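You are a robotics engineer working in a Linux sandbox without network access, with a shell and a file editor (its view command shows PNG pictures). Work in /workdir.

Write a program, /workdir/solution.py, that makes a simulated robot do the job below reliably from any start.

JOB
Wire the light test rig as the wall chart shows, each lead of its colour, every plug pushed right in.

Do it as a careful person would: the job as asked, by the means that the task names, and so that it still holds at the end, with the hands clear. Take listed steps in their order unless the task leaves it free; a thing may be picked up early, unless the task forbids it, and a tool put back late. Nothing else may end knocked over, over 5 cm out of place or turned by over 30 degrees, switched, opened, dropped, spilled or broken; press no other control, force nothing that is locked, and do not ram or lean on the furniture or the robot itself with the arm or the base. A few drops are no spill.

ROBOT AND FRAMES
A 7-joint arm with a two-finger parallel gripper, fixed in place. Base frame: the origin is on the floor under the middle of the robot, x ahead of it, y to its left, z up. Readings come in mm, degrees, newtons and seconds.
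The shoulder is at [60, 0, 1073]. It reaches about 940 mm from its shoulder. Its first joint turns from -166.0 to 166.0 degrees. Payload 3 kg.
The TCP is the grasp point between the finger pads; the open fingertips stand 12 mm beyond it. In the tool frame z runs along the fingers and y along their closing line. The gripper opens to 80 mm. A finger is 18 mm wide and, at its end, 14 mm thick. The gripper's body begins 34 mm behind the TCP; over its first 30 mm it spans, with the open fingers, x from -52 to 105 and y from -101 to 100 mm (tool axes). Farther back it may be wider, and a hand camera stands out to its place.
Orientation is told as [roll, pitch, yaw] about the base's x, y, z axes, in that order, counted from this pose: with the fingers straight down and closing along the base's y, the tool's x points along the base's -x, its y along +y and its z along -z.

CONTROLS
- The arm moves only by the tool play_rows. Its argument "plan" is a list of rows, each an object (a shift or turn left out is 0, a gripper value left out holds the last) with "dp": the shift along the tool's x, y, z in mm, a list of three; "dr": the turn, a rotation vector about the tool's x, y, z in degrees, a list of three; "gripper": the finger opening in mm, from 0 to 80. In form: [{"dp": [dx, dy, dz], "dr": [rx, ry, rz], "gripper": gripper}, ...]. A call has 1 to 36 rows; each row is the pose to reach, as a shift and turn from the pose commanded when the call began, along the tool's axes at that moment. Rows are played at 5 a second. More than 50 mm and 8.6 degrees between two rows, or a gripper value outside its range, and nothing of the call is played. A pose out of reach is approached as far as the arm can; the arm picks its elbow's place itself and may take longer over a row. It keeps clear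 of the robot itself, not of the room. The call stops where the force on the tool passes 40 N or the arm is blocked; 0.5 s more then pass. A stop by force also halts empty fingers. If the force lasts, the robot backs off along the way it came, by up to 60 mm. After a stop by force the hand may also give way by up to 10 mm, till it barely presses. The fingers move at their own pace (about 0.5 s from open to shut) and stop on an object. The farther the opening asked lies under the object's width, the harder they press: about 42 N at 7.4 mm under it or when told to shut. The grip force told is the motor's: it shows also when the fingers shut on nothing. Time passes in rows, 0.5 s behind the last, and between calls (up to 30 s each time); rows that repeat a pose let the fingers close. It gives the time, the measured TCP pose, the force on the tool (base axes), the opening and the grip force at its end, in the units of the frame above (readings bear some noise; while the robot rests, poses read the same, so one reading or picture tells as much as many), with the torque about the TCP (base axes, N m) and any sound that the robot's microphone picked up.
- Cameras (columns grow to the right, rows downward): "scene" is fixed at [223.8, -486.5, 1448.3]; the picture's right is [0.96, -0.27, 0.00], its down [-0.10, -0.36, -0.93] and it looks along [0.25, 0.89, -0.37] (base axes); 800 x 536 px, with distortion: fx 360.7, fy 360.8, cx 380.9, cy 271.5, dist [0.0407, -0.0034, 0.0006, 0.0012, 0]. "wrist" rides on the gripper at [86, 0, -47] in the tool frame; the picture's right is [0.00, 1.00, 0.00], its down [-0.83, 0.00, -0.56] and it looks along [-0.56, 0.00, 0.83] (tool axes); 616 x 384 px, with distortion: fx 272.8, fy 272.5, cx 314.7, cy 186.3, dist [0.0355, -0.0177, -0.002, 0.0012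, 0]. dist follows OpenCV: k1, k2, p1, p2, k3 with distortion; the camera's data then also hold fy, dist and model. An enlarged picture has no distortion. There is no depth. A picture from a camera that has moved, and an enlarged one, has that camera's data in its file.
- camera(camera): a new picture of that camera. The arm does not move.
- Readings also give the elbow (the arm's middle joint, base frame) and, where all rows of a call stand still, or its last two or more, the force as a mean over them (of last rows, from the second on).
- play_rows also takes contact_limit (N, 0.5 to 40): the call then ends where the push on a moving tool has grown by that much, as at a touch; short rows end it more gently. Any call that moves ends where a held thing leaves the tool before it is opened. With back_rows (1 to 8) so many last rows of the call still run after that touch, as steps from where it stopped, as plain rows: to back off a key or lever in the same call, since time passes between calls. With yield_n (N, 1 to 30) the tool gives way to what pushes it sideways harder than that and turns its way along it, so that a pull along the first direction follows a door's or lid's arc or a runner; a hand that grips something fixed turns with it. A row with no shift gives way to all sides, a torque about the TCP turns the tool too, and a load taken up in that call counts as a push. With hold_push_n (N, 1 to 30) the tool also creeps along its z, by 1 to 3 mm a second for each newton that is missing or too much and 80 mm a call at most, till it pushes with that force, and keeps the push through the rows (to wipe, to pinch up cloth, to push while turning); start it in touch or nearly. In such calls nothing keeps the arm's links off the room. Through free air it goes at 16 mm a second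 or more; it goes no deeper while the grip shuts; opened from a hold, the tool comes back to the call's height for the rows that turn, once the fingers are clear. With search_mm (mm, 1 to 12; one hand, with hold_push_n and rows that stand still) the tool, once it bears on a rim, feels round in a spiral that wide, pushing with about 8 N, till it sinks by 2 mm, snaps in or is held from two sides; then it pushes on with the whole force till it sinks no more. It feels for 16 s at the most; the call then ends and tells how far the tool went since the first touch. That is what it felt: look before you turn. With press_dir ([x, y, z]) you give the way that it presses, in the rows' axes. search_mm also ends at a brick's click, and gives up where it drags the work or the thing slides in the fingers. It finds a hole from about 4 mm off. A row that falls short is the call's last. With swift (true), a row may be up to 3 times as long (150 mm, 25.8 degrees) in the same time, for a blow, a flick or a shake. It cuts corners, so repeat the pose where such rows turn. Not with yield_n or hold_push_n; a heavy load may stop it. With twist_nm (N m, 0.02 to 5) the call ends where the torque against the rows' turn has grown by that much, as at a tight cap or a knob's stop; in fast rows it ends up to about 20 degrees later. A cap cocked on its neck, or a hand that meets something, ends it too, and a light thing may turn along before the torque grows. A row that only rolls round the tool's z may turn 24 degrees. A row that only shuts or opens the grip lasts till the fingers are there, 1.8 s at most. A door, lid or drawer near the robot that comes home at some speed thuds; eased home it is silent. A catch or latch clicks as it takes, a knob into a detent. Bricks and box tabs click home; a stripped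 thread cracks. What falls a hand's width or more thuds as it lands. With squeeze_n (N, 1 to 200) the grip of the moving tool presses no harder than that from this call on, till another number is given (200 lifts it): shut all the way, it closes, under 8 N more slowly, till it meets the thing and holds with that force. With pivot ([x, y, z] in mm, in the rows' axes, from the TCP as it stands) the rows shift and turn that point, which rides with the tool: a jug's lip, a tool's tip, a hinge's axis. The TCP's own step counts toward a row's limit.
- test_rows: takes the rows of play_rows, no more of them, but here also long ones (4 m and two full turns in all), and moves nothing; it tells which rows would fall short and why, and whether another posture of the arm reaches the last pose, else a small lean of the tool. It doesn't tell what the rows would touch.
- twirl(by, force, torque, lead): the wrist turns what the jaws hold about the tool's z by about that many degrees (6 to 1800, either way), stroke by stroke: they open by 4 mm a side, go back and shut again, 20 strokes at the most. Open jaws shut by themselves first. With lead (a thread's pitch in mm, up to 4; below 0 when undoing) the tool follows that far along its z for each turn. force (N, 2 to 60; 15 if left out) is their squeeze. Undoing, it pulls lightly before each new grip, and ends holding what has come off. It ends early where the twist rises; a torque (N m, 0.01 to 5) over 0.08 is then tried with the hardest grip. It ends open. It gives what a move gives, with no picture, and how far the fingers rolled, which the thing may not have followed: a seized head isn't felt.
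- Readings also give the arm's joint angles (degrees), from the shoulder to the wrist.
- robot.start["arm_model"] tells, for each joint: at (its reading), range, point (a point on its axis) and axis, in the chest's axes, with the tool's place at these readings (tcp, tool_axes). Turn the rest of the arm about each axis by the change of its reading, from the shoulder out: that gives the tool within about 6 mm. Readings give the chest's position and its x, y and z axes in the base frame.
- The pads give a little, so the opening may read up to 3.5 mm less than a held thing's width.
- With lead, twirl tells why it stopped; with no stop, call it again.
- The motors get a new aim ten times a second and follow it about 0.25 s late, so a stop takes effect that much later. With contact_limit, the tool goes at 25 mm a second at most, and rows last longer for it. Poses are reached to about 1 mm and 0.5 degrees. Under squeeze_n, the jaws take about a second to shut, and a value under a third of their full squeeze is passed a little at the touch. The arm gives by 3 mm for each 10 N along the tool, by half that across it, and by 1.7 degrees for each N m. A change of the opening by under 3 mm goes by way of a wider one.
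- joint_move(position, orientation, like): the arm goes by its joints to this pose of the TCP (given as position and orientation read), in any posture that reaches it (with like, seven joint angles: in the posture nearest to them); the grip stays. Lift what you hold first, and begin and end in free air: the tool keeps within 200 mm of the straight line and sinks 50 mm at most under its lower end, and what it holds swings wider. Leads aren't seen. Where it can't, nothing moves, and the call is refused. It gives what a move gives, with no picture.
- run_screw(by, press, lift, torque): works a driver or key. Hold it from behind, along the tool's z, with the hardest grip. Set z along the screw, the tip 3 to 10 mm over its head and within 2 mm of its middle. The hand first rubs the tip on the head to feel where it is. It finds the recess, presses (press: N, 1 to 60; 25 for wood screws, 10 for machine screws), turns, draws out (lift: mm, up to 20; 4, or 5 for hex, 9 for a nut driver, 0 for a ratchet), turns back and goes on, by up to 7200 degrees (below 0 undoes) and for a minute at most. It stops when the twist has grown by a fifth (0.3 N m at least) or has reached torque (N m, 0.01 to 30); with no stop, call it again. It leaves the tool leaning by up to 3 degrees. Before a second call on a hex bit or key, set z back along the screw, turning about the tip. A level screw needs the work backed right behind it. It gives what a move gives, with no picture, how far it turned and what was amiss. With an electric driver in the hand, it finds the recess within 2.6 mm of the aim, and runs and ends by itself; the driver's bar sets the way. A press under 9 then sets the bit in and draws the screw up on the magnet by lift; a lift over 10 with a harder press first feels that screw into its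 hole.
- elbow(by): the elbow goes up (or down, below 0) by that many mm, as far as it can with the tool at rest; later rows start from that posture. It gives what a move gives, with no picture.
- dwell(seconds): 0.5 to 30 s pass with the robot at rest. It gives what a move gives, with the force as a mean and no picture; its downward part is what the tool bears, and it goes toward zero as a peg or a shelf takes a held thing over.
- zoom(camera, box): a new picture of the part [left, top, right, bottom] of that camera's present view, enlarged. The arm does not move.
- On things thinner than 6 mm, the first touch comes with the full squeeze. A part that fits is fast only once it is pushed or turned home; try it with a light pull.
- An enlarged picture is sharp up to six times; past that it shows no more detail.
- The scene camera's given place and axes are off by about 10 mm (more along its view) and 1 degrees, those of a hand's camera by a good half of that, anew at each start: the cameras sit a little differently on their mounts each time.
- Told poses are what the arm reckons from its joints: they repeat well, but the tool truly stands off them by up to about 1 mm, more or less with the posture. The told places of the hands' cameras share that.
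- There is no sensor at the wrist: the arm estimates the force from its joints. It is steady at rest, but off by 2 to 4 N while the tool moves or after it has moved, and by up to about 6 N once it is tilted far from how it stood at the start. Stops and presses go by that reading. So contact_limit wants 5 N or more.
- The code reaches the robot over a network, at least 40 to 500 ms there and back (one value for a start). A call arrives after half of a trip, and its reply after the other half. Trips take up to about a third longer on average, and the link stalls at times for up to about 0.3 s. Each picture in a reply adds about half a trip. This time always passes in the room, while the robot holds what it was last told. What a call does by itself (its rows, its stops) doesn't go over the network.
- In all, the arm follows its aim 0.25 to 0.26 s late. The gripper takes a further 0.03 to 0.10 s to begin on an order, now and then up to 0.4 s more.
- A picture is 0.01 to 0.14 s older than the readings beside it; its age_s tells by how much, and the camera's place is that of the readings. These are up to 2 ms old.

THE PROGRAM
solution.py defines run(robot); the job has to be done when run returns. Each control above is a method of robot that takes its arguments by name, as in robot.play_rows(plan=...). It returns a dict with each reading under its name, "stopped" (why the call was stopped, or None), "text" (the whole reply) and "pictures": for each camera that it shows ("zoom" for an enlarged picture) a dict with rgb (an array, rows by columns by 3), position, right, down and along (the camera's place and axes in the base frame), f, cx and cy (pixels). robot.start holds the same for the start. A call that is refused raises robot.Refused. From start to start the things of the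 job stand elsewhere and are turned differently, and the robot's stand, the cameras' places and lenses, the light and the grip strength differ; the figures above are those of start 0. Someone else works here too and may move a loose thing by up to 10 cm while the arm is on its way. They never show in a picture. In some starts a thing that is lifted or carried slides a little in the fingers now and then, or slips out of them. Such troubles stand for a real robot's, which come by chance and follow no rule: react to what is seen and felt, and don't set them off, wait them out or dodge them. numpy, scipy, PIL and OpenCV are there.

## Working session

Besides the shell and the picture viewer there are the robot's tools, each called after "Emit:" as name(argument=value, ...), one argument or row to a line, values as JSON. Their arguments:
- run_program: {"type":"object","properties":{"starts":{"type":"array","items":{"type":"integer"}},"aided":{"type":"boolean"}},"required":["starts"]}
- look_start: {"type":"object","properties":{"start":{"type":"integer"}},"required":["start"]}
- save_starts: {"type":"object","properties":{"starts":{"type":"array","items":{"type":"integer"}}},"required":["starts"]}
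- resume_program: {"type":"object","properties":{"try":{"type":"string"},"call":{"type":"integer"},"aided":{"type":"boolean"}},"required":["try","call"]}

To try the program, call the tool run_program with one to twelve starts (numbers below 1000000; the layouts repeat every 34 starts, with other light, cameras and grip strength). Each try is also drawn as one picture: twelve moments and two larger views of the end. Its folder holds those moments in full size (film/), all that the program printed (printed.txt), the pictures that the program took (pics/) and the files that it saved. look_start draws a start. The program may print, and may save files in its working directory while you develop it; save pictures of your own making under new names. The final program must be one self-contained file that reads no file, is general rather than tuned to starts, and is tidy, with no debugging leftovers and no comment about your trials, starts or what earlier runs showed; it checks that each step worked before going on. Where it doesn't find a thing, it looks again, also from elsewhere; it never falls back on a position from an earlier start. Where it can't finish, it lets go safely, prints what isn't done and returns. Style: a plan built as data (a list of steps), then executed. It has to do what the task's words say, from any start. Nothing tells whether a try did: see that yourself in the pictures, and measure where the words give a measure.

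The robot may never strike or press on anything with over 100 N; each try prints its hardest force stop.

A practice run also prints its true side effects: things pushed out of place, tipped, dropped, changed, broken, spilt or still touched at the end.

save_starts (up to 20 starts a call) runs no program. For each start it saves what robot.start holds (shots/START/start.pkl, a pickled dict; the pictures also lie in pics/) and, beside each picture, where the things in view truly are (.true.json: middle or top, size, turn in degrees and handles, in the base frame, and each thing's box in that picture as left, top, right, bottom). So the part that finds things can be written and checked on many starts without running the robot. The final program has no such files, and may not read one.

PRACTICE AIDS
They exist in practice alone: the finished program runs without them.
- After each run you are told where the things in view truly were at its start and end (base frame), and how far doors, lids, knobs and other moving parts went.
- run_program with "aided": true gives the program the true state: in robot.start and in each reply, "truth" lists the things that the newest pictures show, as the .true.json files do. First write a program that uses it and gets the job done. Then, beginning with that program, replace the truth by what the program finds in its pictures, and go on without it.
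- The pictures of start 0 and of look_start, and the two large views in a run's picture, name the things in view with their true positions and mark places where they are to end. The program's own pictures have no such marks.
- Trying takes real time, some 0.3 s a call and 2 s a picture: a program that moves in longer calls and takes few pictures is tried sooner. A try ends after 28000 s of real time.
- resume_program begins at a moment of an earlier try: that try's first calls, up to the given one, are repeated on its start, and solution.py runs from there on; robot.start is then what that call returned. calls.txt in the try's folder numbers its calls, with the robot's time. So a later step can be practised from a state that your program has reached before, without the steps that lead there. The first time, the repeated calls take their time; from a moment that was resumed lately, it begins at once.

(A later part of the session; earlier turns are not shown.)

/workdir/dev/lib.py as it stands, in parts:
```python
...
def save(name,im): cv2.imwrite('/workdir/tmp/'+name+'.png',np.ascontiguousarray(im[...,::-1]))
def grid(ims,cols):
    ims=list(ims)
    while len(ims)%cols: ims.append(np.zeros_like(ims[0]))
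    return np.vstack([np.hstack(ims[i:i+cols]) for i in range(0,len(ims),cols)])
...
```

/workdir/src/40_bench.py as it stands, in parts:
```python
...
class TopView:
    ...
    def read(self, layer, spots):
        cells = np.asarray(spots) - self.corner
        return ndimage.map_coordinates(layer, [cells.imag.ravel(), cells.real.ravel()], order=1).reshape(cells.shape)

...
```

Emit:
run_program(
  starts=[202,200,198,196,194,195,192,173,175,181,170,171],
)

```text
start 202: the program ran to its end; ended at 763 s after 322 calls; force stops 0; side effects: none; picture: runs/032_start202/film.png
truly, at the start (base frame, mm): black test lead middle [250.0, 600.0, 743.0]; black barrel plug middle [151.0, 598.0, 747.0], turned 107.0 degrees; black barrel plug middle [166.0, 548.0, 747.0], turned 107.0 degrees; black test lead middle [360.0, 592.0, 743.0]; black barrel plug middle [276.0, 537.0, 747.0], turned 150.0 degrees; black barrel plug middle [321.0, 512.0, 747.0], turned 150.0 degrees; green test lead middle [589.0, 426.0, 775.0]; green barrel plug middle [508.0, 355.0, 747.0], turned 146.0 degrees; green barrel plug middle [551.0, 325.0, 747.0], turned 146.0 degrees; blue test lead middle [668.0, 294.0, 743.0]; blue barrel plug middle [583.0, 236.0, 747.0], turned 161.0 degrees; blue barrel plug middle [632.0, 220.0, 747.0], turned 161.0 degrees; red test lead middle [424.0, 376.0, 743.0]; red barrel plug middle [305.0, 361.0, 747.0], turned 110.0 degrees; red barrel plug middle [322.0, 312.0, 747.0], turned 109.0 degrees
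truly, at the end (base frame, mm): black test lead middle [252.0, 631.0, 766.0]; black barrel plug middle [339.0, 673.0, 783.0], turned -46.0 degrees; black barrel plug middle [280.0, 732.0, 783.0], turned 122.0 degrees; black test lead middle [329.0, 559.0, 762.0]; black barrel plug middle [427.0, 585.0, 782.0], turned -45.0 degrees; black barrel plug middle [376.0, 636.0, 783.0], turned -46.0 degrees; green test lead middle [502.0, 403.0, 768.0]; green barrel plug middle [652.0, 360.0, 782.0], turned 136.0 degrees; green barrel plug middle [458.0, 554.0, 782.0], turned 136.0 degrees; blue test lead middle [550.0, 353.0, 774.0]; blue barrel plug middle [720.0, 292.0, 782.0], turned -45.0 degrees; blue barrel plug middle [490.0, 523.0, 782.0], turned -45.0 degrees; red test lead middle [478.0, 413.0, 769.0]; red barrel plug middle [586.0, 427.0, 782.0], turned -45.0 degrees; red barrel plug middle [521.0, 491.0, 782.0], turned -43.0 degrees
truly, parts that move: door lever turns from 0 (shut) to 40 (open) degrees: -0 at the start, -0 to -0 on the way, -0 at the end
The rig is wired as the chart shows.

start 200: the program ran to its end; ended at 586 s after 288 calls; force stops 0; side effects: none; picture: runs/032_start200/film.png
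truly, at the start (base frame, mm): black test lead middle [281.0, 668.0, 743.0]; black barrel plug middle [206.0, 615.0, 747.0], turned 131.0 degrees; black barrel plug middle [240.0, 576.0, 747.0], turned 131.0 degrees; black test lead middle [264.0, 530.0, 743.0]; black barrel plug middle [204.0, 451.0, 747.0], turned 158.0 degrees; black barrel plug middle [252.0, 432.0, 747.0], turned 158.0 degrees; green test lead middle [595.0, 266.0, 743.0]; green barrel plug middle [479.0, 276.0, 747.0], turned 97.0 degrees; green barrel plug middle [478.0, 223.0, 747.0], turned 102.0 degrees; blue test lead middle [619.0, 236.0, 743.0]; blue barrel plug middle [549.0, 139.0, 747.0], turned 157.0 degrees; blue barrel plug middle [593.0, 117.0, 747.0], turned 154.0 degrees; red test lead middle [507.0, 419.0, 743.0]; red barrel plug middle [386.0, 420.0, 747.0], turned 103.0 degrees; red barrel plug middle [398.0, 369.0, 747.0], turned 102.0 degrees
truly, at the end (base frame, mm): black test lead middle [265.0, 627.0, 763.0]; black barrel plug middle [340.0, 673.0, 782.0], turned -45.0 degrees; black barrel plug middle [280.0, 732.0, 782.0], turned 127.0 degrees; black test lead middle [340.0, 542.0, 761.0]; black barrel plug middle [427.0, 585.0, 781.0], turned -45.0 degrees; black barrel plug middle [376.0, 636.0, 782.0], turned -45.0 degrees; green test lead middle [530.0, 406.0, 779.0]; green barrel plug middle [653.0, 359.0, 782.0], turned 135.0 degrees; green barrel plug middle [458.0, 554.0, 782.0], turned -44.0 degrees; blue test lead middle [560.0, 362.0, 775.0]; blue barrel plug middle [719.0, 293.0, 782.0], turned -46.0 degrees; blue barrel plug middle [490.0, 522.0, 782.0], turned -42.0 degrees; red test lead middle [507.0, 355.0, 763.0]; red barrel plug middle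 [586.0, 426.0, 782.0], turned -45.0 degrees; red barrel plug middle [521.0, 491.0, 782.0], turned 136.0 degrees
The rig is wired as the chart shows.

start 198: the program ran to its end; ended at 657 s after 314 calls; force stops 0; side effects: none; picture: runs/032_start198/film.png
truly, at the start (base frame, mm): black test lead middle [170.0, 621.0, 743.0]; black barrel plug middle [123.0, 534.0, 747.0], turned 167.0 degrees; black barrel plug middle [173.0, 522.0, 747.0], turned 167.0 degrees; black test lead middle [333.0, 551.0, 743.0]; black barrel plug middle [268.0, 478.0, 747.0], turned 158.0 degrees; black barrel plug middle [316.0, 459.0, 747.0], turned 158.0 degrees; green test lead middle [528.0, 346.0, 743.0]; green barrel plug middle [445.0, 269.0, 747.0], turned 167.0 degrees; green barrel plug middle [495.0, 257.0, 747.0], turned 167.0 degrees; blue test lead middle [651.0, 234.0, 743.0]; blue barrel plug middle [601.0, 147.0, 747.0], turned 145.0 degrees; blue barrel plug middle [644.0, 118.0, 747.0], turned 145.0 degrees; red test lead middle [426.0, 429.0, 743.0]; red barrel plug middle [334.0, 366.0, 747.0], turned 125.0 degrees; red barrel plug middle [364.0, 324.0, 747.0], turned 125.0 degrees
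truly, at the end (base frame, mm): black test lead middle [214.0, 597.0, 763.0]; black barrel plug middle [304.0, 637.0, 782.0], turned -45.0 degrees; black barrel plug middle [245.0, 696.0, 783.0], turned -44.0 degrees; black test lead middle [303.0, 512.0, 762.0]; black barrel plug middle [392.0, 550.0, 782.0], turned -45.0 degrees; black barrel plug middle [341.0, 600.0, 783.0], turned -45.0 degrees; green test lead middle [467.0, 376.0, 758.0]; green barrel plug middle [617.0, 324.0, 782.0], turned -45.0 degrees; green barrel plug middle [423.0, 518.0, 783.0], turned -45.0 degrees; blue test lead middle [533.0, 327.0, 767.0]; blue barrel plug middle [454.0, 487.0, 783.0], turned -45.0 degrees; blue barrel plug middle [685.0, 257.0, 782.0], turned -45.0 degrees; red test lead middle [528.0, 331.0, 764.0]; red barrel plug middle [550.0, 391.0, 782.0], turned -45.0 degrees; red barrel plug middle [485.0, 456.0, 782.0], turned 135.0 degrees
The rig is wired as the chart shows.

start 196: the program ran to its end; ended at 2338 s after 708 calls; force stops 0; side effects: none; picture: runs/032_start196/film.png
truly, at the start (base frame, mm): black test lead middle [188.0, 641.0, 743.0]; black barrel plug middle [102.0, 590.0, 747.0], turned 136.0 degrees; black barrel plug middle [139.0, 554.0, 747.0], turned 136.0 degrees; black test lead middle [415.0, 608.0, 743.0]; black barrel plug middle [315.0, 619.0, 747.0], turned 99.0 degrees; black barrel plug middle [325.0, 568.0, 747.0], turned 99.0 degrees; green test lead middle [613.0, 429.0, 743.0]; green barrel plug middle [550.0, 365.0, 747.0], turned 171.0 degrees; green barrel plug middle [601.0, 357.0, 747.0], turned 171.0 degrees; blue test lead middle [656.0, 243.0, 743.0]; blue barrel plug middle [588.0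, 143.0, 747.0], turned 158.0 degrees; blue barrel plug middle [636.0, 124.0, 747.0], turned 158.0 degrees; red test lead middle [476.0, 537.0, 743.0]; red barrel plug middle [373.0, 485.0, 747.0], turned 169.0 degrees; red barrel plug middle [424.0, 475.0, 747.0], turned 169.0 degrees
truly, at the end (base frame, mm): black test lead middle [281.0, 671.0, 762.0]; black barrel plug middle [375.0, 708.0, 782.0], turned -45.0 degrees; black barrel plug middle [316.0, 767.0, 782.0], turned -45.0 degrees; black test lead middle [374.0, 578.0, 762.0]; black barrel plug middle [463.0, 620.0, 782.0], turned -45.0 degrees; black barrel plug middle [412.0, 671.0, 782.0], turned -45.0 degrees; green test lead middle [517.0, 440.0, 755.0]; green barrel plug middle [687.0, 395.0, 782.0], turned -48.0 degrees; green barrel plug middle [494.0, 589.0, 782.0], turned -45.0 degrees; blue test lead middle [586.0, 407.0, 778.0]; blue barrel plug middle [755.0, 328.0, 782.0], turned 135.0 degrees; blue barrel plug middle [525.0, 558.0, 782.0], turned 135.0 degrees; red test lead middle [509.0, 461.0, 758.0]; red barrel plug middle [556.0, 527.0, 782.0], turned -45.0 degrees; red barrel plug middle [621.0, 461.0, 782.0], turned -44.0 degrees
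blue lead from splitter B to blue IN: the plug did not snap in; looking again
blue lead from splitter B to blue IN: the plug did not snap in; looking again
blue lead from splitter B to blue IN: the plug did not snap in; looking again
blue lead from splitter B to blue IN: the plug did not snap in; looking again
blue lead from splitter B to blue IN: the plug did not snap in; looking again
blue lead from splitter B to blue IN: the plug did not snap in; looking again
blue lead from splitter B to blue IN: the plug did not snap in; looking again
Could not plug in the blue lead from splitter B to blue IN: its plugs are not both in their sockets
blue lead from splitter B to blue IN: the plug did not snap in; looking again
blue lead from splitter B to blue IN: the plug did not snap in; looking again
The rig is wired as the chart shows.

start 194: the program ran to its end; ended at 730 s after 305 calls; force stops 0; side effects: none; picture: runs/032_start194/film.png
truly, at the start (base frame, mm): black test lead middle [354.0, 688.0, 743.0]; black barrel plug middle [316.0, 611.0, 747.0], turned 153.0 degrees; black barrel plug middle [362.0, 588.0, 747.0], turned 153.0 degrees; black test lead middle [404.0, 586.0, 743.0]; black barrel plug middle [337.0, 509.0, 747.0], turned 158.0 degrees; black barrel plug middle [385.0, 490.0, 747.0], turned 158.0 degrees; green test lead middle [633.0, 367.0, 743.0]; green barrel plug middle [541.0, 309.0, 747.0], turned 121.0 degrees; green barrel plug middle [568.0, 265.0, 747.0], turned 121.0 degrees; blue test lead middle [778.0, 192.0, 743.0]; blue barrel plug middle [673.0, 162.0, 747.0], turned 100.0 degrees; blue barrel plug middle [682.0, 111.0, 747.0], turned 100.0 degrees; red test lead middle [550.0, 494.0, 743.0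]; red barrel plug middle [470.0, 477.0, 747.0], turned 109.0 degrees; red barrel plug middle [486.0, 428.0, 747.0], turned 109.0 degrees
truly, at the end (base frame, mm): black test lead middle [347.0, 649.0, 760.0]; black barrel plug middle [351.0, 732.0, 782.0], turned -45.0 degrees; black barrel plug middle [410.0, 673.0, 782.0], turned -45.0 degrees; black test lead middle [405.0, 546.0, 762.0]; black barrel plug middle [498.0, 585.0, 782.0], turned -45.0 degrees; black barrel plug middle [447.0, 636.0, 782.0], turned -45.0 degrees; green test lead middle [563.0, 386.0, 756.0]; green barrel plug middle [723.0, 359.0, 782.0], turned -45.0 degrees; green barrel plug middle [529.0, 554.0, 782.0], turned -45.0 degrees; blue test lead middle [634.0, 354.0, 766.0]; blue barrel plug middle [560.0, 523.0, 782.0], turned -45.0 degrees; blue barrel plug middle [791.0, 292.0, 781.0], turned -46.0 degrees; red test lead middle [568.0, 425.0, 766.0]; red barrel plug middle [656.0, 426.0, 782.0], turned -44.0 degrees; red barrel plug middle [591.0, 492.0, 782.0], turned -45.0 degrees
truly, parts that move: door lever turns from 0 (shut) to 40 (open) degrees: -0 at the start, -0 to -0 on the way, -0 at the end
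The rig is wired as the chart shows.

start 195: the program ran to its end; ended at 789 s after 350 calls; force stops 0; side effects: none; picture: runs/032_start195/film.png
truly, at the start (base frame, mm): black test lead middle [166.0, 680.0, 744.0]; black barrel plug middle [69.0, 651.0, 747.0], turned 122.0 degrees; black barrel plug middle [100.0, 608.0, 747.0], turned 120.0 degrees; black test lead middle [255.0, 687.0, 743.0]; black barrel plug middle [184.0, 624.0, 747.0], turned 153.0 degrees; black barrel plug middle [219.0, 592.0, 747.0], turned 144.0 degrees; green test lead middle [483.0, 354.0, 743.0]; green barrel plug middle [377.0, 296.0, 747.0], turned 131.0 degrees; green barrel plug middle [411.0, 257.0, 747.0], turned 131.0 degrees; blue test lead middle [612.0, 381.0, 786.0]; blue barrel plug middle [523.0, 340.0, 747.0], turned 128.0 degrees; blue barrel plug middle [564.0, 299.0, 747.0], turned 134.0 degrees; red test lead middle [400.0, 479.0, 743.0]; red barrel plug middle [288.0, 433.0, 747.0], turned 125.0 degrees; red barrel plug middle [317.0, 390.0, 747.0], turned 125.0 degrees
truly, at the end (base frame, mm): black test lead middle [202.0, 697.0, 763.0]; black barrel plug middle [269.0, 743.0, 782.0], turned -45.0 degrees; black barrel plug middle [210.0, 803.0, 782.0], turned 135.0 degrees; black test lead middle [280.0, 658.0, 768.0]; black barrel plug middle [356.0, 656.0, 783.0], turned -45.0 degrees; black barrel plug middle [306.0, 707.0, 782.0], turned 137.0 degrees; green test lead middle [436.0, 466.0, 765.0]; green barrel plug middle [582.0, 430.0, 782.0], turned -45.0 degrees; green barrel plug middle [388.0, 624.0, 782.0], turned -45.0 degrees; blue test lead middle [488.0, 434.0, 781.0]; blue barrel plug middle [649.0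, 363.0, 782.0], turned 134.0 degrees; blue barrel plug middle [419.0, 593.0, 782.0], turned 135.0 degrees; red test lead middle [406.0, 469.0, 768.0]; red barrel plug middle [515.0, 497.0, 782.0], turned -45.0 degrees; red barrel plug middle [450.0, 562.0, 783.0], turned 135.0 degrees
truly, parts that move: door lever turns from 0 (shut) to 40 (open) degrees: -0 at the start, -0 to -0 on the way, -0 at the end
The rig is wired as the chart shows.

start 192: the program ran to its end; ended at 661 s after 315 calls; force stops 0; side effects: none; picture: runs/032_start192/film.png
truly, at the start (base frame, mm): black test lead middle [181.0, 721.0, 744.0]; black barrel plug middle [85.0, 693.0, 747.0], turned 122.0 degrees; black barrel plug middle [114.0, 650.0, 747.0], turned 122.0 degrees; black test lead middle [235.0, 687.0, 744.0]; black barrel plug middle [163.0, 625.0, 747.0], turned 147.0 degrees; black barrel plug middle [200.0, 590.0, 747.0], turned 148.0 degrees; green test lead middle [465.0, 334.0, 743.0]; green barrel plug middle [349.0, 301.0, 747.0], turned 118.0 degrees; green barrel plug middle [373.0, 256.0, 747.0], turned 118.0 degrees; blue test lead middle [586.0, 283.0, 743.0]; blue barrel plug middle [469.0, 253.0, 747.0], turned 117.0 degrees; blue barrel plug middle [492.0, 207.0, 747.0], turned 117.0 degrees; red test lead middle [385.0, 567.0, 743.0]; red barrel plug middle [271.0, 539.0, 747.0], turned 142.0 degrees; red barrel plug middle [311.0, 508.0, 747.0], turned 142.0 degrees
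truly, at the end (base frame, mm): black test lead middle [216.0, 701.0, 764.0]; black barrel plug middle [269.0, 743.0, 782.0], turned 135.0 degrees; black barrel plug middle [209.0, 803.0, 783.0], turned 133.0 degrees; black test lead middle [277.0, 638.0, 762.0]; black barrel plug middle [356.0, 656.0, 782.0], turned -45.0 degrees; black barrel plug middle [306.0, 707.0, 782.0], turned 135.0 degrees; green test lead middle [429.0, 450.0, 761.0]; green barrel plug middle [582.0, 430.0, 782.0], turned -45.0 degrees; green barrel plug middle [388.0, 624.0, 782.0], turned 135.0 degrees; blue test lead middle [479.0, 421.0, 763.0]; blue barrel plug middle [419.0, 593.0, 782.0], turned -45.0 degrees; blue barrel plug middle [649.0, 363.0, 781.0], turned -44.0 degrees; red test lead middle [425.0, 487.0, 758.0]; red barrel plug middle [450.0, 562.0, 782.0], turned -45.0 degrees; red barrel plug middle [514.0, 497.0, 783.0], turned -46.0 degrees
truly, parts that move: door lever turns from 0 (shut) to 40 (open) degrees: -0 at the start, -0 to -0 on the way, -0 at the end
The rig is wired as the chart shows.

start 173: the program ran to its end; ended at 621 s after 289 calls; force stops 0; side effects: none; picture: runs/032_start173/film.png
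truly, at the start (base frame, mm): black test lead middle [168.0, 581.0, 743.0]; black barrel plug middle [82.0, 531.0, 747.0], turned 135.0 degrees; black barrel plug middle [119.0, 495.0, 747.0], turned 135.0 degrees; black test lead middle [380.0, 523.0, 743.0]; black barrel plug middle [295.0, 494.0, 747.0], turned 129.0 degrees; black barrel plug middle [328.0, 454.0, 747.0], turned 129.0 degrees; green test lead middle [464.0, 275.0, 743.0]; green barrel plug middle [358.0, 216.0, 747.0], turned 132.0 degrees; green barrel plug middle [393.0, 177.0, 747.0], turned 132.0 degrees; blue test lead middle [696.0, 130.0, 743.0]; blue barrel plug middle [584.0, 89.0, 747.0], turned 120.0 degrees; blue barrel plug middle [610.0, 44.0, 747.0], turned 120.0 degrees; red test lead middle [480.0, 375.0, 744.0]; red barrel plug middle [367.0, 333.0, 747.0], turned 122.0 degrees; red barrel plug middle [395.0, 290.0, 747.0], turned 122.0 degrees
truly, at the end (base frame, mm): black test lead middle [246.0, 564.0, 763.0]; black barrel plug middle [340.0, 602.0, 782.0], turned -45.0 degrees; black barrel plug middle [280.0, 661.0, 782.0], turned -44.0 degrees; black test lead middle [347.0, 478.0, 764.0]; black barrel plug middle [427.0, 514.0, 783.0], turned -45.0 degrees; black barrel plug middle [377.0, 565.0, 782.0], turned -43.0 degrees; green test lead middle [494.0, 313.0, 754.0]; green barrel plug middle [653.0, 289.0, 782.0], turned -45.0 degrees; green barrel plug middle [458.0, 483.0, 782.0], turned -44.0 degrees; blue test lead middle [561.0, 280.0, 771.0]; blue barrel plug middle [489.0, 452.0, 782.0], turned -45.0 degrees; blue barrel plug middle [720.0, 221.0, 782.0], turned -45.0 degrees; red test lead middle [477.0, 350.0, 764.0]; red barrel plug middle [586.0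, 356.0, 782.0], turned -45.0 degrees; red barrel plug middle [520.0, 421.0, 783.0], turned -45.0 degrees
truly, parts that move: door lever turns from 0 (shut) to 40 (open) degrees: -0 at the start, -0 to -0 on the way, -0 at the end
The rig is wired as the chart shows.

start 175: the program ran to its end; ended at 660 s after 305 calls; force stops 0; side effects: none; picture: runs/032_start175/film.png
truly, at the start (base frame, mm): black test lead middle [256.0, 578.0, 743.0]; black barrel plug middle [158.0, 563.0, 747.0], turned 114.0 degrees; black barrel plug middle [179.0, 515.0, 747.0], turned 114.0 degrees; black test lead middle [388.0, 591.0, 743.0]; black barrel plug middle [323.0, 539.0, 747.0], turned 143.0 degrees; black barrel plug middle [364.0, 507.0, 747.0], turned 143.0 degrees; green test lead middle [544.0, 371.0, 746.0]; green barrel plug middle [446.0, 362.0, 747.0], turned 120.0 degrees; green barrel plug middle [472.0, 317.0, 747.0], turned 119.0 degrees; blue test lead middle [589.0, 281.0, 743.0]; blue barrel plug middle [498.0, 202.0, 747.0], turned 144.0 degrees; blue barrel plug middle [540.0, 171.0, 747.0], turned 144.0 degrees; red test lead middle [460.0, 486.0, 743.0]; red barrel plug middle [370.0, 420.0, 747.0], turned 159.0 degrees; red barrel plug middle [418.0, 402.0, 747.0], turned 159.0 degrees
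truly, at the end (base frame, mm): black test lead middle [248.0, 634.0, 762.0]; black barrel plug middle [340.0, 673.0, 782.0], turned -45.0 degrees; black barrel plug middle [280.0, 732.0, 782.0], turned -44.0 degrees; black test lead middle [350.0, 546.0, 769.0]; black barrel plug middle [427.0, 585.0, 782.0], turned -45.0 degrees; black barrel plug middle [376.0, 636.0, 782.0], turned -44.0 degrees; green test lead middle [509.0, 418.0, 755.0]; green barrel plug middle [653.0, 359.0, 782.0], turned -45.0 degrees; green barrel plug middle [458.0, 553.0, 781.0], turned -44.0 degrees; blue test lead middle [548.0, 372.0, 760.0]; blue barrel plug middle [720.0, 292.0, 782.0], turned 136.0 degrees; blue barrel plug middle [490.0, 523.0, 782.0], turned -45.0 degrees; red test lead middle [488.0, 461.0, 771.0]; red barrel plug middle [521.0, 492.0, 782.0], turned -45.0 degrees; red barrel plug middle [586.0, 427.0, 782.0], turned -45.0 degrees
The rig is wired as the chart shows.

start 181: the program ran to its end; ended at 763 s after 341 calls; force stops 0; side effects: none; picture: runs/032_start181/film.png
truly, at the start (base frame, mm): black test lead middle [267.0, 650.0, 744.0]; black barrel plug middle [180.0, 603.0, 747.0], turned 133.0 degrees; black barrel plug middle [215.0, 565.0, 747.0], turned 133.0 degrees; black test lead middle [235.0, 559.0, 743.0]; black barrel plug middle [159.0, 494.0, 747.0], turned 146.0 degrees; black barrel plug middle [202.0, 465.0, 747.0], turned 146.0 degrees; green test lead middle [451.0, 450.0, 744.0]; green barrel plug middle [406.0, 341.0, 747.0], turned 167.0 degrees; green barrel plug middle [447.0, 328.0, 747.0], turned 172.0 degrees; blue test lead middle [580.0, 307.0, 743.0]; blue barrel plug middle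 [530.0, 197.0, 747.0], turned 168.0 degrees; blue barrel plug middle [581.0, 186.0, 747.0], turned 168.0 degrees; red test lead middle [425.0, 416.0, 743.0]; red barrel plug middle [306.0, 409.0, 747.0], turned 111.0 degrees; red barrel plug middle [319.0, 357.0, 747.0], turned 104.0 degrees
truly, at the end (base frame, mm): black test lead middle [255.0, 660.0, 761.0]; black barrel plug middle [304.0, 708.0, 782.0], turned -45.0 degrees; black barrel plug middle [245.0, 767.0, 782.0], turned -44.0 degrees; black test lead middle [289.0, 613.0, 768.0]; black barrel plug middle [392.0, 620.0, 782.0], turned -45.0 degrees; black barrel plug middle [341.0, 671.0, 782.0], turned 135.0 degrees; green test lead middle [481.0, 454.0, 764.0]; green barrel plug middle [617.0, 395.0, 782.0], turned -46.0 degrees; green barrel plug middle [423.0, 589.0, 781.0], turned -46.0 degrees; blue test lead middle [528.0, 395.0, 762.0]; blue barrel plug middle [454.0, 558.0, 782.0], turned -45.0 degrees; blue barrel plug middle [685.0, 327.0, 782.0], turned -44.0 degrees; red test lead middle [476.0, 451.0, 758.0]; red barrel plug middle [550.0, 462.0, 783.0], turned -45.0 degrees; red barrel plug middle [485.0, 527.0, 782.0], turned -45.0 degrees
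truly, parts that move: door lever turns from 0 (shut) to 40 (open) degrees: -0 at the start, -0 to -0 on the way, -0 at the end
The rig is wired as the chart shows.

start 170: the program ran to its end; ended at 844 s after 345 calls; force stops 0; side effects: none; picture: runs/032_start170/film.png
truly, at the start (base frame, mm): black test lead middle [169.0, 650.0, 743.0]; black barrel plug middle [76.0, 613.0, 747.0], turned 127.0 degrees; black barrel plug middle [107.0, 572.0, 747.0], turned 127.0 degrees; black test lead middle [231.0, 480.0, 743.0]; black barrel plug middle [165.0, 406.0, 747.0], turned 154.0 degrees; black barrel plug middle [211.0, 383.0, 747.0], turned 154.0 degrees; green test lead middle [515.0, 388.0, 743.0]; green barrel plug middle [455.0, 318.0, 747.0], turned 147.0 degrees; green barrel plug middle [499.0, 290.0, 747.0], turned 147.0 degrees; blue test lead middle [621.0, 272.0, 743.0]; blue barrel plug middle [555.0, 258.0, 747.0], turned 112.0 degrees; blue barrel plug middle [575.0, 210.0, 747.0], turned 112.0 degrees; red test lead middle [360.0, 502.0, 743.0]; red barrel plug middle [259.0, 439.0, 747.0], turned 165.0 degrees; red barrel plug middle [309.0, 426.0, 747.0], turned 165.0 degrees; blue t-shirt middle [685.0, 25.0, 788.0], its own corners (two of the hem, then the upper outer ends) [[613.0, 86.0, 748.0], [706.0, 31.0, 746.0], [537.0, -10.0, 756.0], [679.0, 116.0, 745.0]], the middle of its top edge [741.0, -76.0, 748.0], 12% lying open
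truly, at the end (base frame, mm): black test lead middle [175.0, 636.0, 762.0]; black barrel plug middle [269.0, 673.0, 782.0], turned -45.0 degrees; black barrel plug middle [209.0, 732.0, 782.0], turned -45.0 degrees; black test lead middle [295.0, 535.0, 771.0]; black barrel plug middle [357.0, 585.0, 782.0], turned -45.0 degrees; black barrel plug middle [306.0, 636.0, 782.0], turned 135.0 degrees; green test lead middle [444.0, 418.0, 758.0]; green barrel plug middle [582.0, 359.0, 782.0], turned -45.0 degrees; green barrel plug middle [387.0, 554.0, 783.0], turned -46.0 degrees; blue test lead middle [508.0, 372.0, 761.0]; blue barrel plug middle [649.0, 292.0, 781.0], turned -45.0 degrees; blue barrel plug middle [419.0, 523.0, 782.0], turned -45.0 degrees; red test lead middle [400.0, 428.0, 756.0]; red barrel plug middle [449.0, 491.0, 782.0], turned -45.0 degrees; red barrel plug middle [515.0, 426.0, 782.0], turned -45.0 degrees; blue t-shirt middle [685.0, 25.0, 788.0], its own corners (two of the hem, then the upper outer ends) [[613.0, 86.0, 748.0], [706.0, 31.0, 746.0], [537.0, -10.0, 756.0], [679.0, 116.0, 745.0]], the middle of its top edge [741.0, -76.0, 748.0], 12% lying open
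The rig is wired as the chart shows.

start 171: the program ran to its end; ended at 630 s after 299 calls; force stops 0; side effects: none; picture: runs/032_start171/film.png
truly, at the start (base frame, mm): black test lead middle [633.0, 404.0, 743.0]; black barrel plug middle [536.0, 426.0, 747.0], turned 92.0 degrees; black barrel plug middle [538.0, 374.0, 747.0], turned 92.0 degrees; black test lead middle [719.0, 250.0, 743.0]; black barrel plug middle [648.0, 320.0, 747.0], turned 62.0 degrees; black barrel plug middle [624.0, 274.0, 747.0], turned 60.0 degrees; green test lead middle [721.0, -43.0, 743.0]; green barrel plug middle [620.0, -35.0, 747.0], turned 85.0 degrees; green barrel plug middle [616.0, -87.0, 747.0], turned 85.0 degrees; blue test lead middle [689.0, -205.0, 743.0]; blue barrel plug middle [584.0, -145.0, 747.0], turned 72.0 degrees; blue barrel plug middle [569.0, -194.0, 747.0], turned 72.0 degrees; red test lead middle [724.0, 117.0, 743.0]; red barrel plug middle [619.0, 134.0, 747.0], turned 121.0 degrees; red barrel plug middle [645.0, 89.0, 747.0], turned 121.0 degrees
truly, at the end (base frame, mm): black test lead middle [673.0, 376.0, 762.0]; black barrel plug middle [766.0, 336.0, 781.0], turned -91.0 degrees; black barrel plug middle [766.0, 420.0, 782.0], turned -90.0 degrees; black test lead middle [673.0, 246.0, 763.0]; black barrel plug middle [766.0, 212.0, 782.0], turned -90.0 degrees; black barrel plug middle [765.0, 284.0, 783.0], turned -90.0 degrees; green test lead middle [721.0, 22.0, 756.0]; green barrel plug middle [766.0, -107.0, 782.0], turned -90.0 degrees; green barrel plug middle [766.0, 168.0, 782.0], turned -90.0 degrees; blue test lead middle [684.0, -39.0, 757.0]; blue barrel plug middle [766.0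, -202.0, 782.0], turned -90.0 degrees; blue barrel plug middle [766.0, 123.0, 782.0], turned -89.0 degrees; red test lead middle [731.0, 76.0, 758.0]; red barrel plug middle [766.0, 79.0, 782.0], turned -90.0 degrees; red barrel plug middle [765.0, -13.0, 781.0], turned -89.0 degrees
The rig is wired as the chart shows.
```

```bash
cd /workdir && cp solution.py tmp/solution_032.py && rm -rf tmp/src_032 && cp -r src tmp/src_032; ls runs/032_start196 | head; ls runs/032_start196/pics | wc -l; sed -n 1,400p runs/032_start196/calls.txt | cut -c1-170 | awk 'NR>=190 && NR<=330'
```

```text
calls.txt
film
film.png
pics
printed.txt
solution.py
250
190 438.1 s play_rows
191 440.9 s play_rows
192 442.6 s play_rows
193 444.8 s play_rows
194 449.0 s play_rows
195 451.4 s play_rows
196 453.7 s play_rows
197 457.9 s play_rows
198 459.7 s play_rows
199 461.1 s play_rows
200 462.9 s play_rows
201 464.7 s play_rows
202 467.1 s play_rows
203 467.4 s camera
204 470.0 s play_rows
205 470.3 s camera
206 473.1 s play_rows
207 473.4 s camera
208 480.7 s play_rows
209 482.5 s play_rows
210 482.8 s camera
211 485.1 s play_rows
212 485.4 s camera
213 488.8 s play_rows
214 491.6 s play_rows
215 493.4 s play_rows
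216 495.6 s play_rows
217 501.6 s play_rows
218 503.4 s play_rows
219 505.8 s play_rows
220 508.4 s play_rows
221 513.2 s play_rows
222 514.8 s play_rows
223 516.2 s play_rows
224 518.0 s play_rows
225 519.7 s play_rows
226 522.2 s play_rows
227 522.4 s camera
228 525.3 s play_rows
229 527.2 s joint_move
230 527.5 s camera
231 530.1 s play_rows
232 530.4 s camera
233 537.4 s play_rows
234 537.7 s camera
235 539.9 s play_rows
236 540.3 s camera
237 543.7 s play_rows
238 546.5 s play_rows
239 548.3 s play_rows
240 550.5 s play_rows
241 556.5 s play_rows
242 558.9 s play_rows
243 561.5 s play_rows
244 569.0 s play_rows
245 570.6 s play_rows
246 572.0 s play_rows
247 573.8 s play_rows
248 575.6 s play_rows
249 578.0 s play_rows
250 578.2 s camera
251 581.1 s play_rows
252 581.4 s camera
253 584.2 s play_rows
254 584.5 s camera
255 589.3 s play_rows
256 589.6 s camera
257 592.4 s play_rows
258 595.2 s play_rows
259 597.0 s play_rows
260 599.2 s play_rows
261 605.4 s play_rows
262 607.4 s play_rows
263 609.8 s play_rows
264 612.0 s play_rows
265 613.5 s play_rows
266 615.2 s play_rows
267 617.3 s play_rows
268 622.1 s play_rows
269 623.9 s joint_move
270 624.2 s camera
271 626.8 s play_rows
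272 627.1 s camera
273 629.9 s play_rows
274 630.1 s camera
275 636.6 s play_rows
276 636.9 s camera
277 639.1 s play_rows
278 639.4 s camera
279 642.8 s play_rows
280 645.7 s play_rows
281 647.5 s play_rows
282 649.7 s play_rows
283 655.0 s play_rows
284 657.5 s play_rows
285 659.6 s play_rows
286 677.2 s play_rows
287 694.3 s play_rows
288 696.5 s play_rows
289 701.3 s play_rows
290 703.4 s play_rows
291 705.9 s play_rows
292 711.1 s play_rows
293 728.4 s play_rows
294 730.5 s play_rows
295 732.0 s play_rows
296 736.7 s play_rows
297 738.9 s play_rows
298 741.4 s play_rows
299 746.7 s play_rows
300 763.9 s play_rows
301 766.1 s play_rows
302 769.5 s play_rows
303 771.5 s play_rows
304 773.5 s play_rows
305 775.4 s play_rows
306 776.7 s play_rows
307 778.5 s play_rows
308 780.5 s play_rows
309 782.3 s play_rows
310 784.7 s play_rows
311 785.0 s camera
312 787.6 s play_rows
313 787.9 s camera
314 790.5 s play_rows
315 790.8 s camera
316 796.9 s play_rows
317 799.1 s joint_move
318 799.4 s camera
319 801.7 s play_rows
320 802.0 s camera
321 805.4 s play_rows
322 808.5 s play_rows
323 810.2 s play_rows
324 812.4 s play_rows
325 818.6 s play_rows
326 821.0 s play_rows
327 823.4 s play_rows
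328 841.2 s play_rows
329 858.2 s play_rows
330 860.4 s play_rows
```

View /workdir/runs/032_start196/film.png

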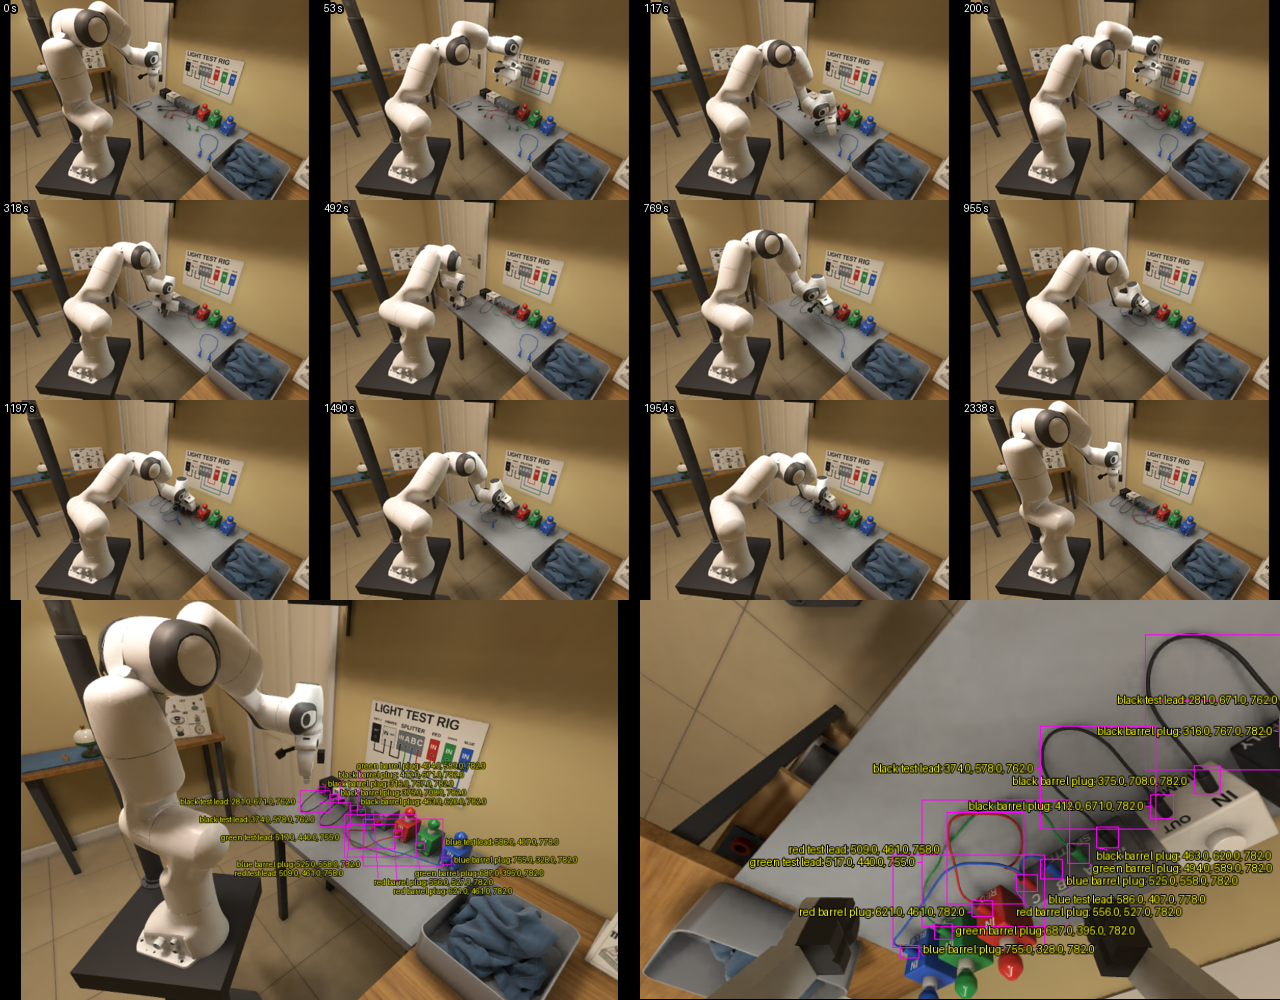

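```bash
cd /workdir && cat dev/lib.py | head -80; ls runs/032_start196/pics | grep png | tr '\n' ' '; ls runs/032_start196/film
```

```text
import glob, pickle, json, sys, os
import numpy as np
np.set_printoptions(suppress=True,linewidth=200,precision=2)
for _f in sorted(glob.glob('/workdir/src/*.py')): exec(compile(open(_f).read(),_f,'exec'))
def mkview(d):
    v=View.__new__(View); v.__dict__.update(d); return v
def data(run):
    D=pickle.load(open(glob.glob(f'/workdir/runs/{run}/**/data.pkl',recursive=True)[0],'rb')); return D
def save(name,im): cv2.imwrite('/workdir/tmp/'+name+'.png',np.ascontiguousarray(im[...,::-1]))
def grid(ims,cols):
    ims=list(ims)
    while len(ims)%cols: ims.append(np.zeros_like(ims[0]))
    return np.vstack([np.hstack(ims[i:i+cols]) for i in range(0,len(ims),cols)])
def rec(run):
    R=pickle.load(open(f'/workdir/runs/{run}/rec.pkl','rb'))
    for x in R['views']:
        d=dict(x['view']); d['rgb']=cv2.imdecode(d['rgb'],1); x['v']=mkview(d); x['frame']=x['rig'] and Frame(*x['rig'])
    return R
def ortho(x,s0=-430,s1=400,n0=-340,n1=40,z=7,k=1.0,label=None):
    S,N=np.meshgrid(np.arange(s0,s1,1/k),np.arange(n1,n0,-1/k))
    im=x['v'].sample(x['frame'].world(S,N,z)).copy()
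    if label is not None: cv2.putText(im,str(label),(4,im.shape[0]-6),0,.6,(255,255,0),1)
    return im
def mosaic(R,i,s0=-430,s1=400,n0=-340,n1=40,k=1.0):
    xs=R['views'][i-2:i+1]; ims=[ortho(x,s0,s1,n0,n1,k=k) for x in xs]
    near=np.argmin([abs(np.arange(s0,s1,1/k)-x['frame'].local(x['v'].place)[0]) for x in xs],0)
    im=np.choose(near[None,:,None],ims).astype(np.uint8).copy(); cv2.putText(im,f"v{i}",(4,im.shape[0]-6),0,.6,(255,255,0),1); return im
def surveys(R):
    I=[i for i,x in enumerate(R['views']) if x['stack'][-1:]==['look_over_bench']]; return I[2::3]
000_scene.png 000_wrist.png 002_wrist.png 005_wrist.png 007_wrist.png 010_wrist.png 012_wrist.png 015_wrist.png 017_wrist.png 020_wrist.png 022_wrist.png 025_wrist.png 027_wrist.png 034_wrist.png 037_wrist.png 039_wrist.png 042_wrist.png 060_wrist.png 062_wrist.png 065_wrist.png 067_wrist.png 070_wrist.png 089_wrist.png 091_wrist.png 093_wrist.png 096_wrist.png 098_wrist.png 115_wrist.png 118_wrist.png 120_wrist.png 122_wrist.png 138_wrist.png 140_wrist.png 142_wrist.png 144_wrist.png 147_wrist.png 163_wrist.png 165_wrist.png 168_wrist.png 172_wrist.png 174_wrist.png 193_wrist.png 195_wrist.png 197_wrist.png 199_wrist.png 203_wrist.png 219_wrist.png 222_wrist.png 224_wrist.png 226_wrist.png 228_wrist.png 244_wrist.png 246_wrist.png 248_wrist.png 251_wrist.png 253_wrist.png 270_wrist.png 273_wrist.png 275_wrist.png 277_wrist.png 279_wrist.png 295_wrist.png 297_wrist.png 299_wrist.png 301_wrist.png 316_wrist.png 318_wrist.png 320_wrist.png 322_wrist.png 324_wrist.png 361_wrist.png 363_wrist.png 365_wrist.png 368_wrist.png 370_wrist.png 407_wrist.png 409_wrist.png 411_wrist.png 413_wrist.png 415_wrist.png 451_wrist.png 453_wrist.png 455_wrist.png 457_wrist.png 459_wrist.png 495_wrist.png 497_wrist.png 499_wrist.png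 501_wrist.png 503_wrist.png 540_wrist.png 542_wrist.png 544_wrist.png 546_wrist.png 548_wrist.png 585_wrist.png 587_wrist.png 589_wrist.png 591_wrist.png 593_wrist.png 627_wrist.png 629_wrist.png 631_wrist.png 634_wrist.png 636_wrist.png 672_wrist.png 674_wrist.png 676_wrist.png 678_wrist.png 680_wrist.png 715_wrist.png 717_wrist.png 719_wrist.png 721_wrist.png 735_wrist.png 737_wrist.png 739_wrist.png 741_wrist.png 743_wrist.png 758_wrist.png 760_wrist.png 762_wrist.png 773_wrist.png 775_wrist.png 777_wrist.png 00_0s.png
01_53s.png
02_117s.png
03_200s.png
04_318s.png
05_492s.png
06_769s.png
07_955s.png
08_1197s.png
09_1490s.png
10_1954s.png
11_2338s.png
```

```bash
cd /workdir && cat > dev/t50.py <<'E'
exec(open('dev/lib.py').read())
run=sys.argv[1]; ims=[]
for n in sys.argv[3:]:
    im=cv2.imread(f'runs/{run}/pics/{int(n):03d}_wrist.png')[...,::-1].copy()
    cv2.putText(im,n,(4,20),0,.7,(255,255,0),2); ims.append(im)
save('a',grid(ims,int(sys.argv[2])))
E
python3 dev/t50.py 032_start196 3 297 318 322 363 368 409 453 497 542 587 629 674 717 737 775
```

```text
(no output)
```

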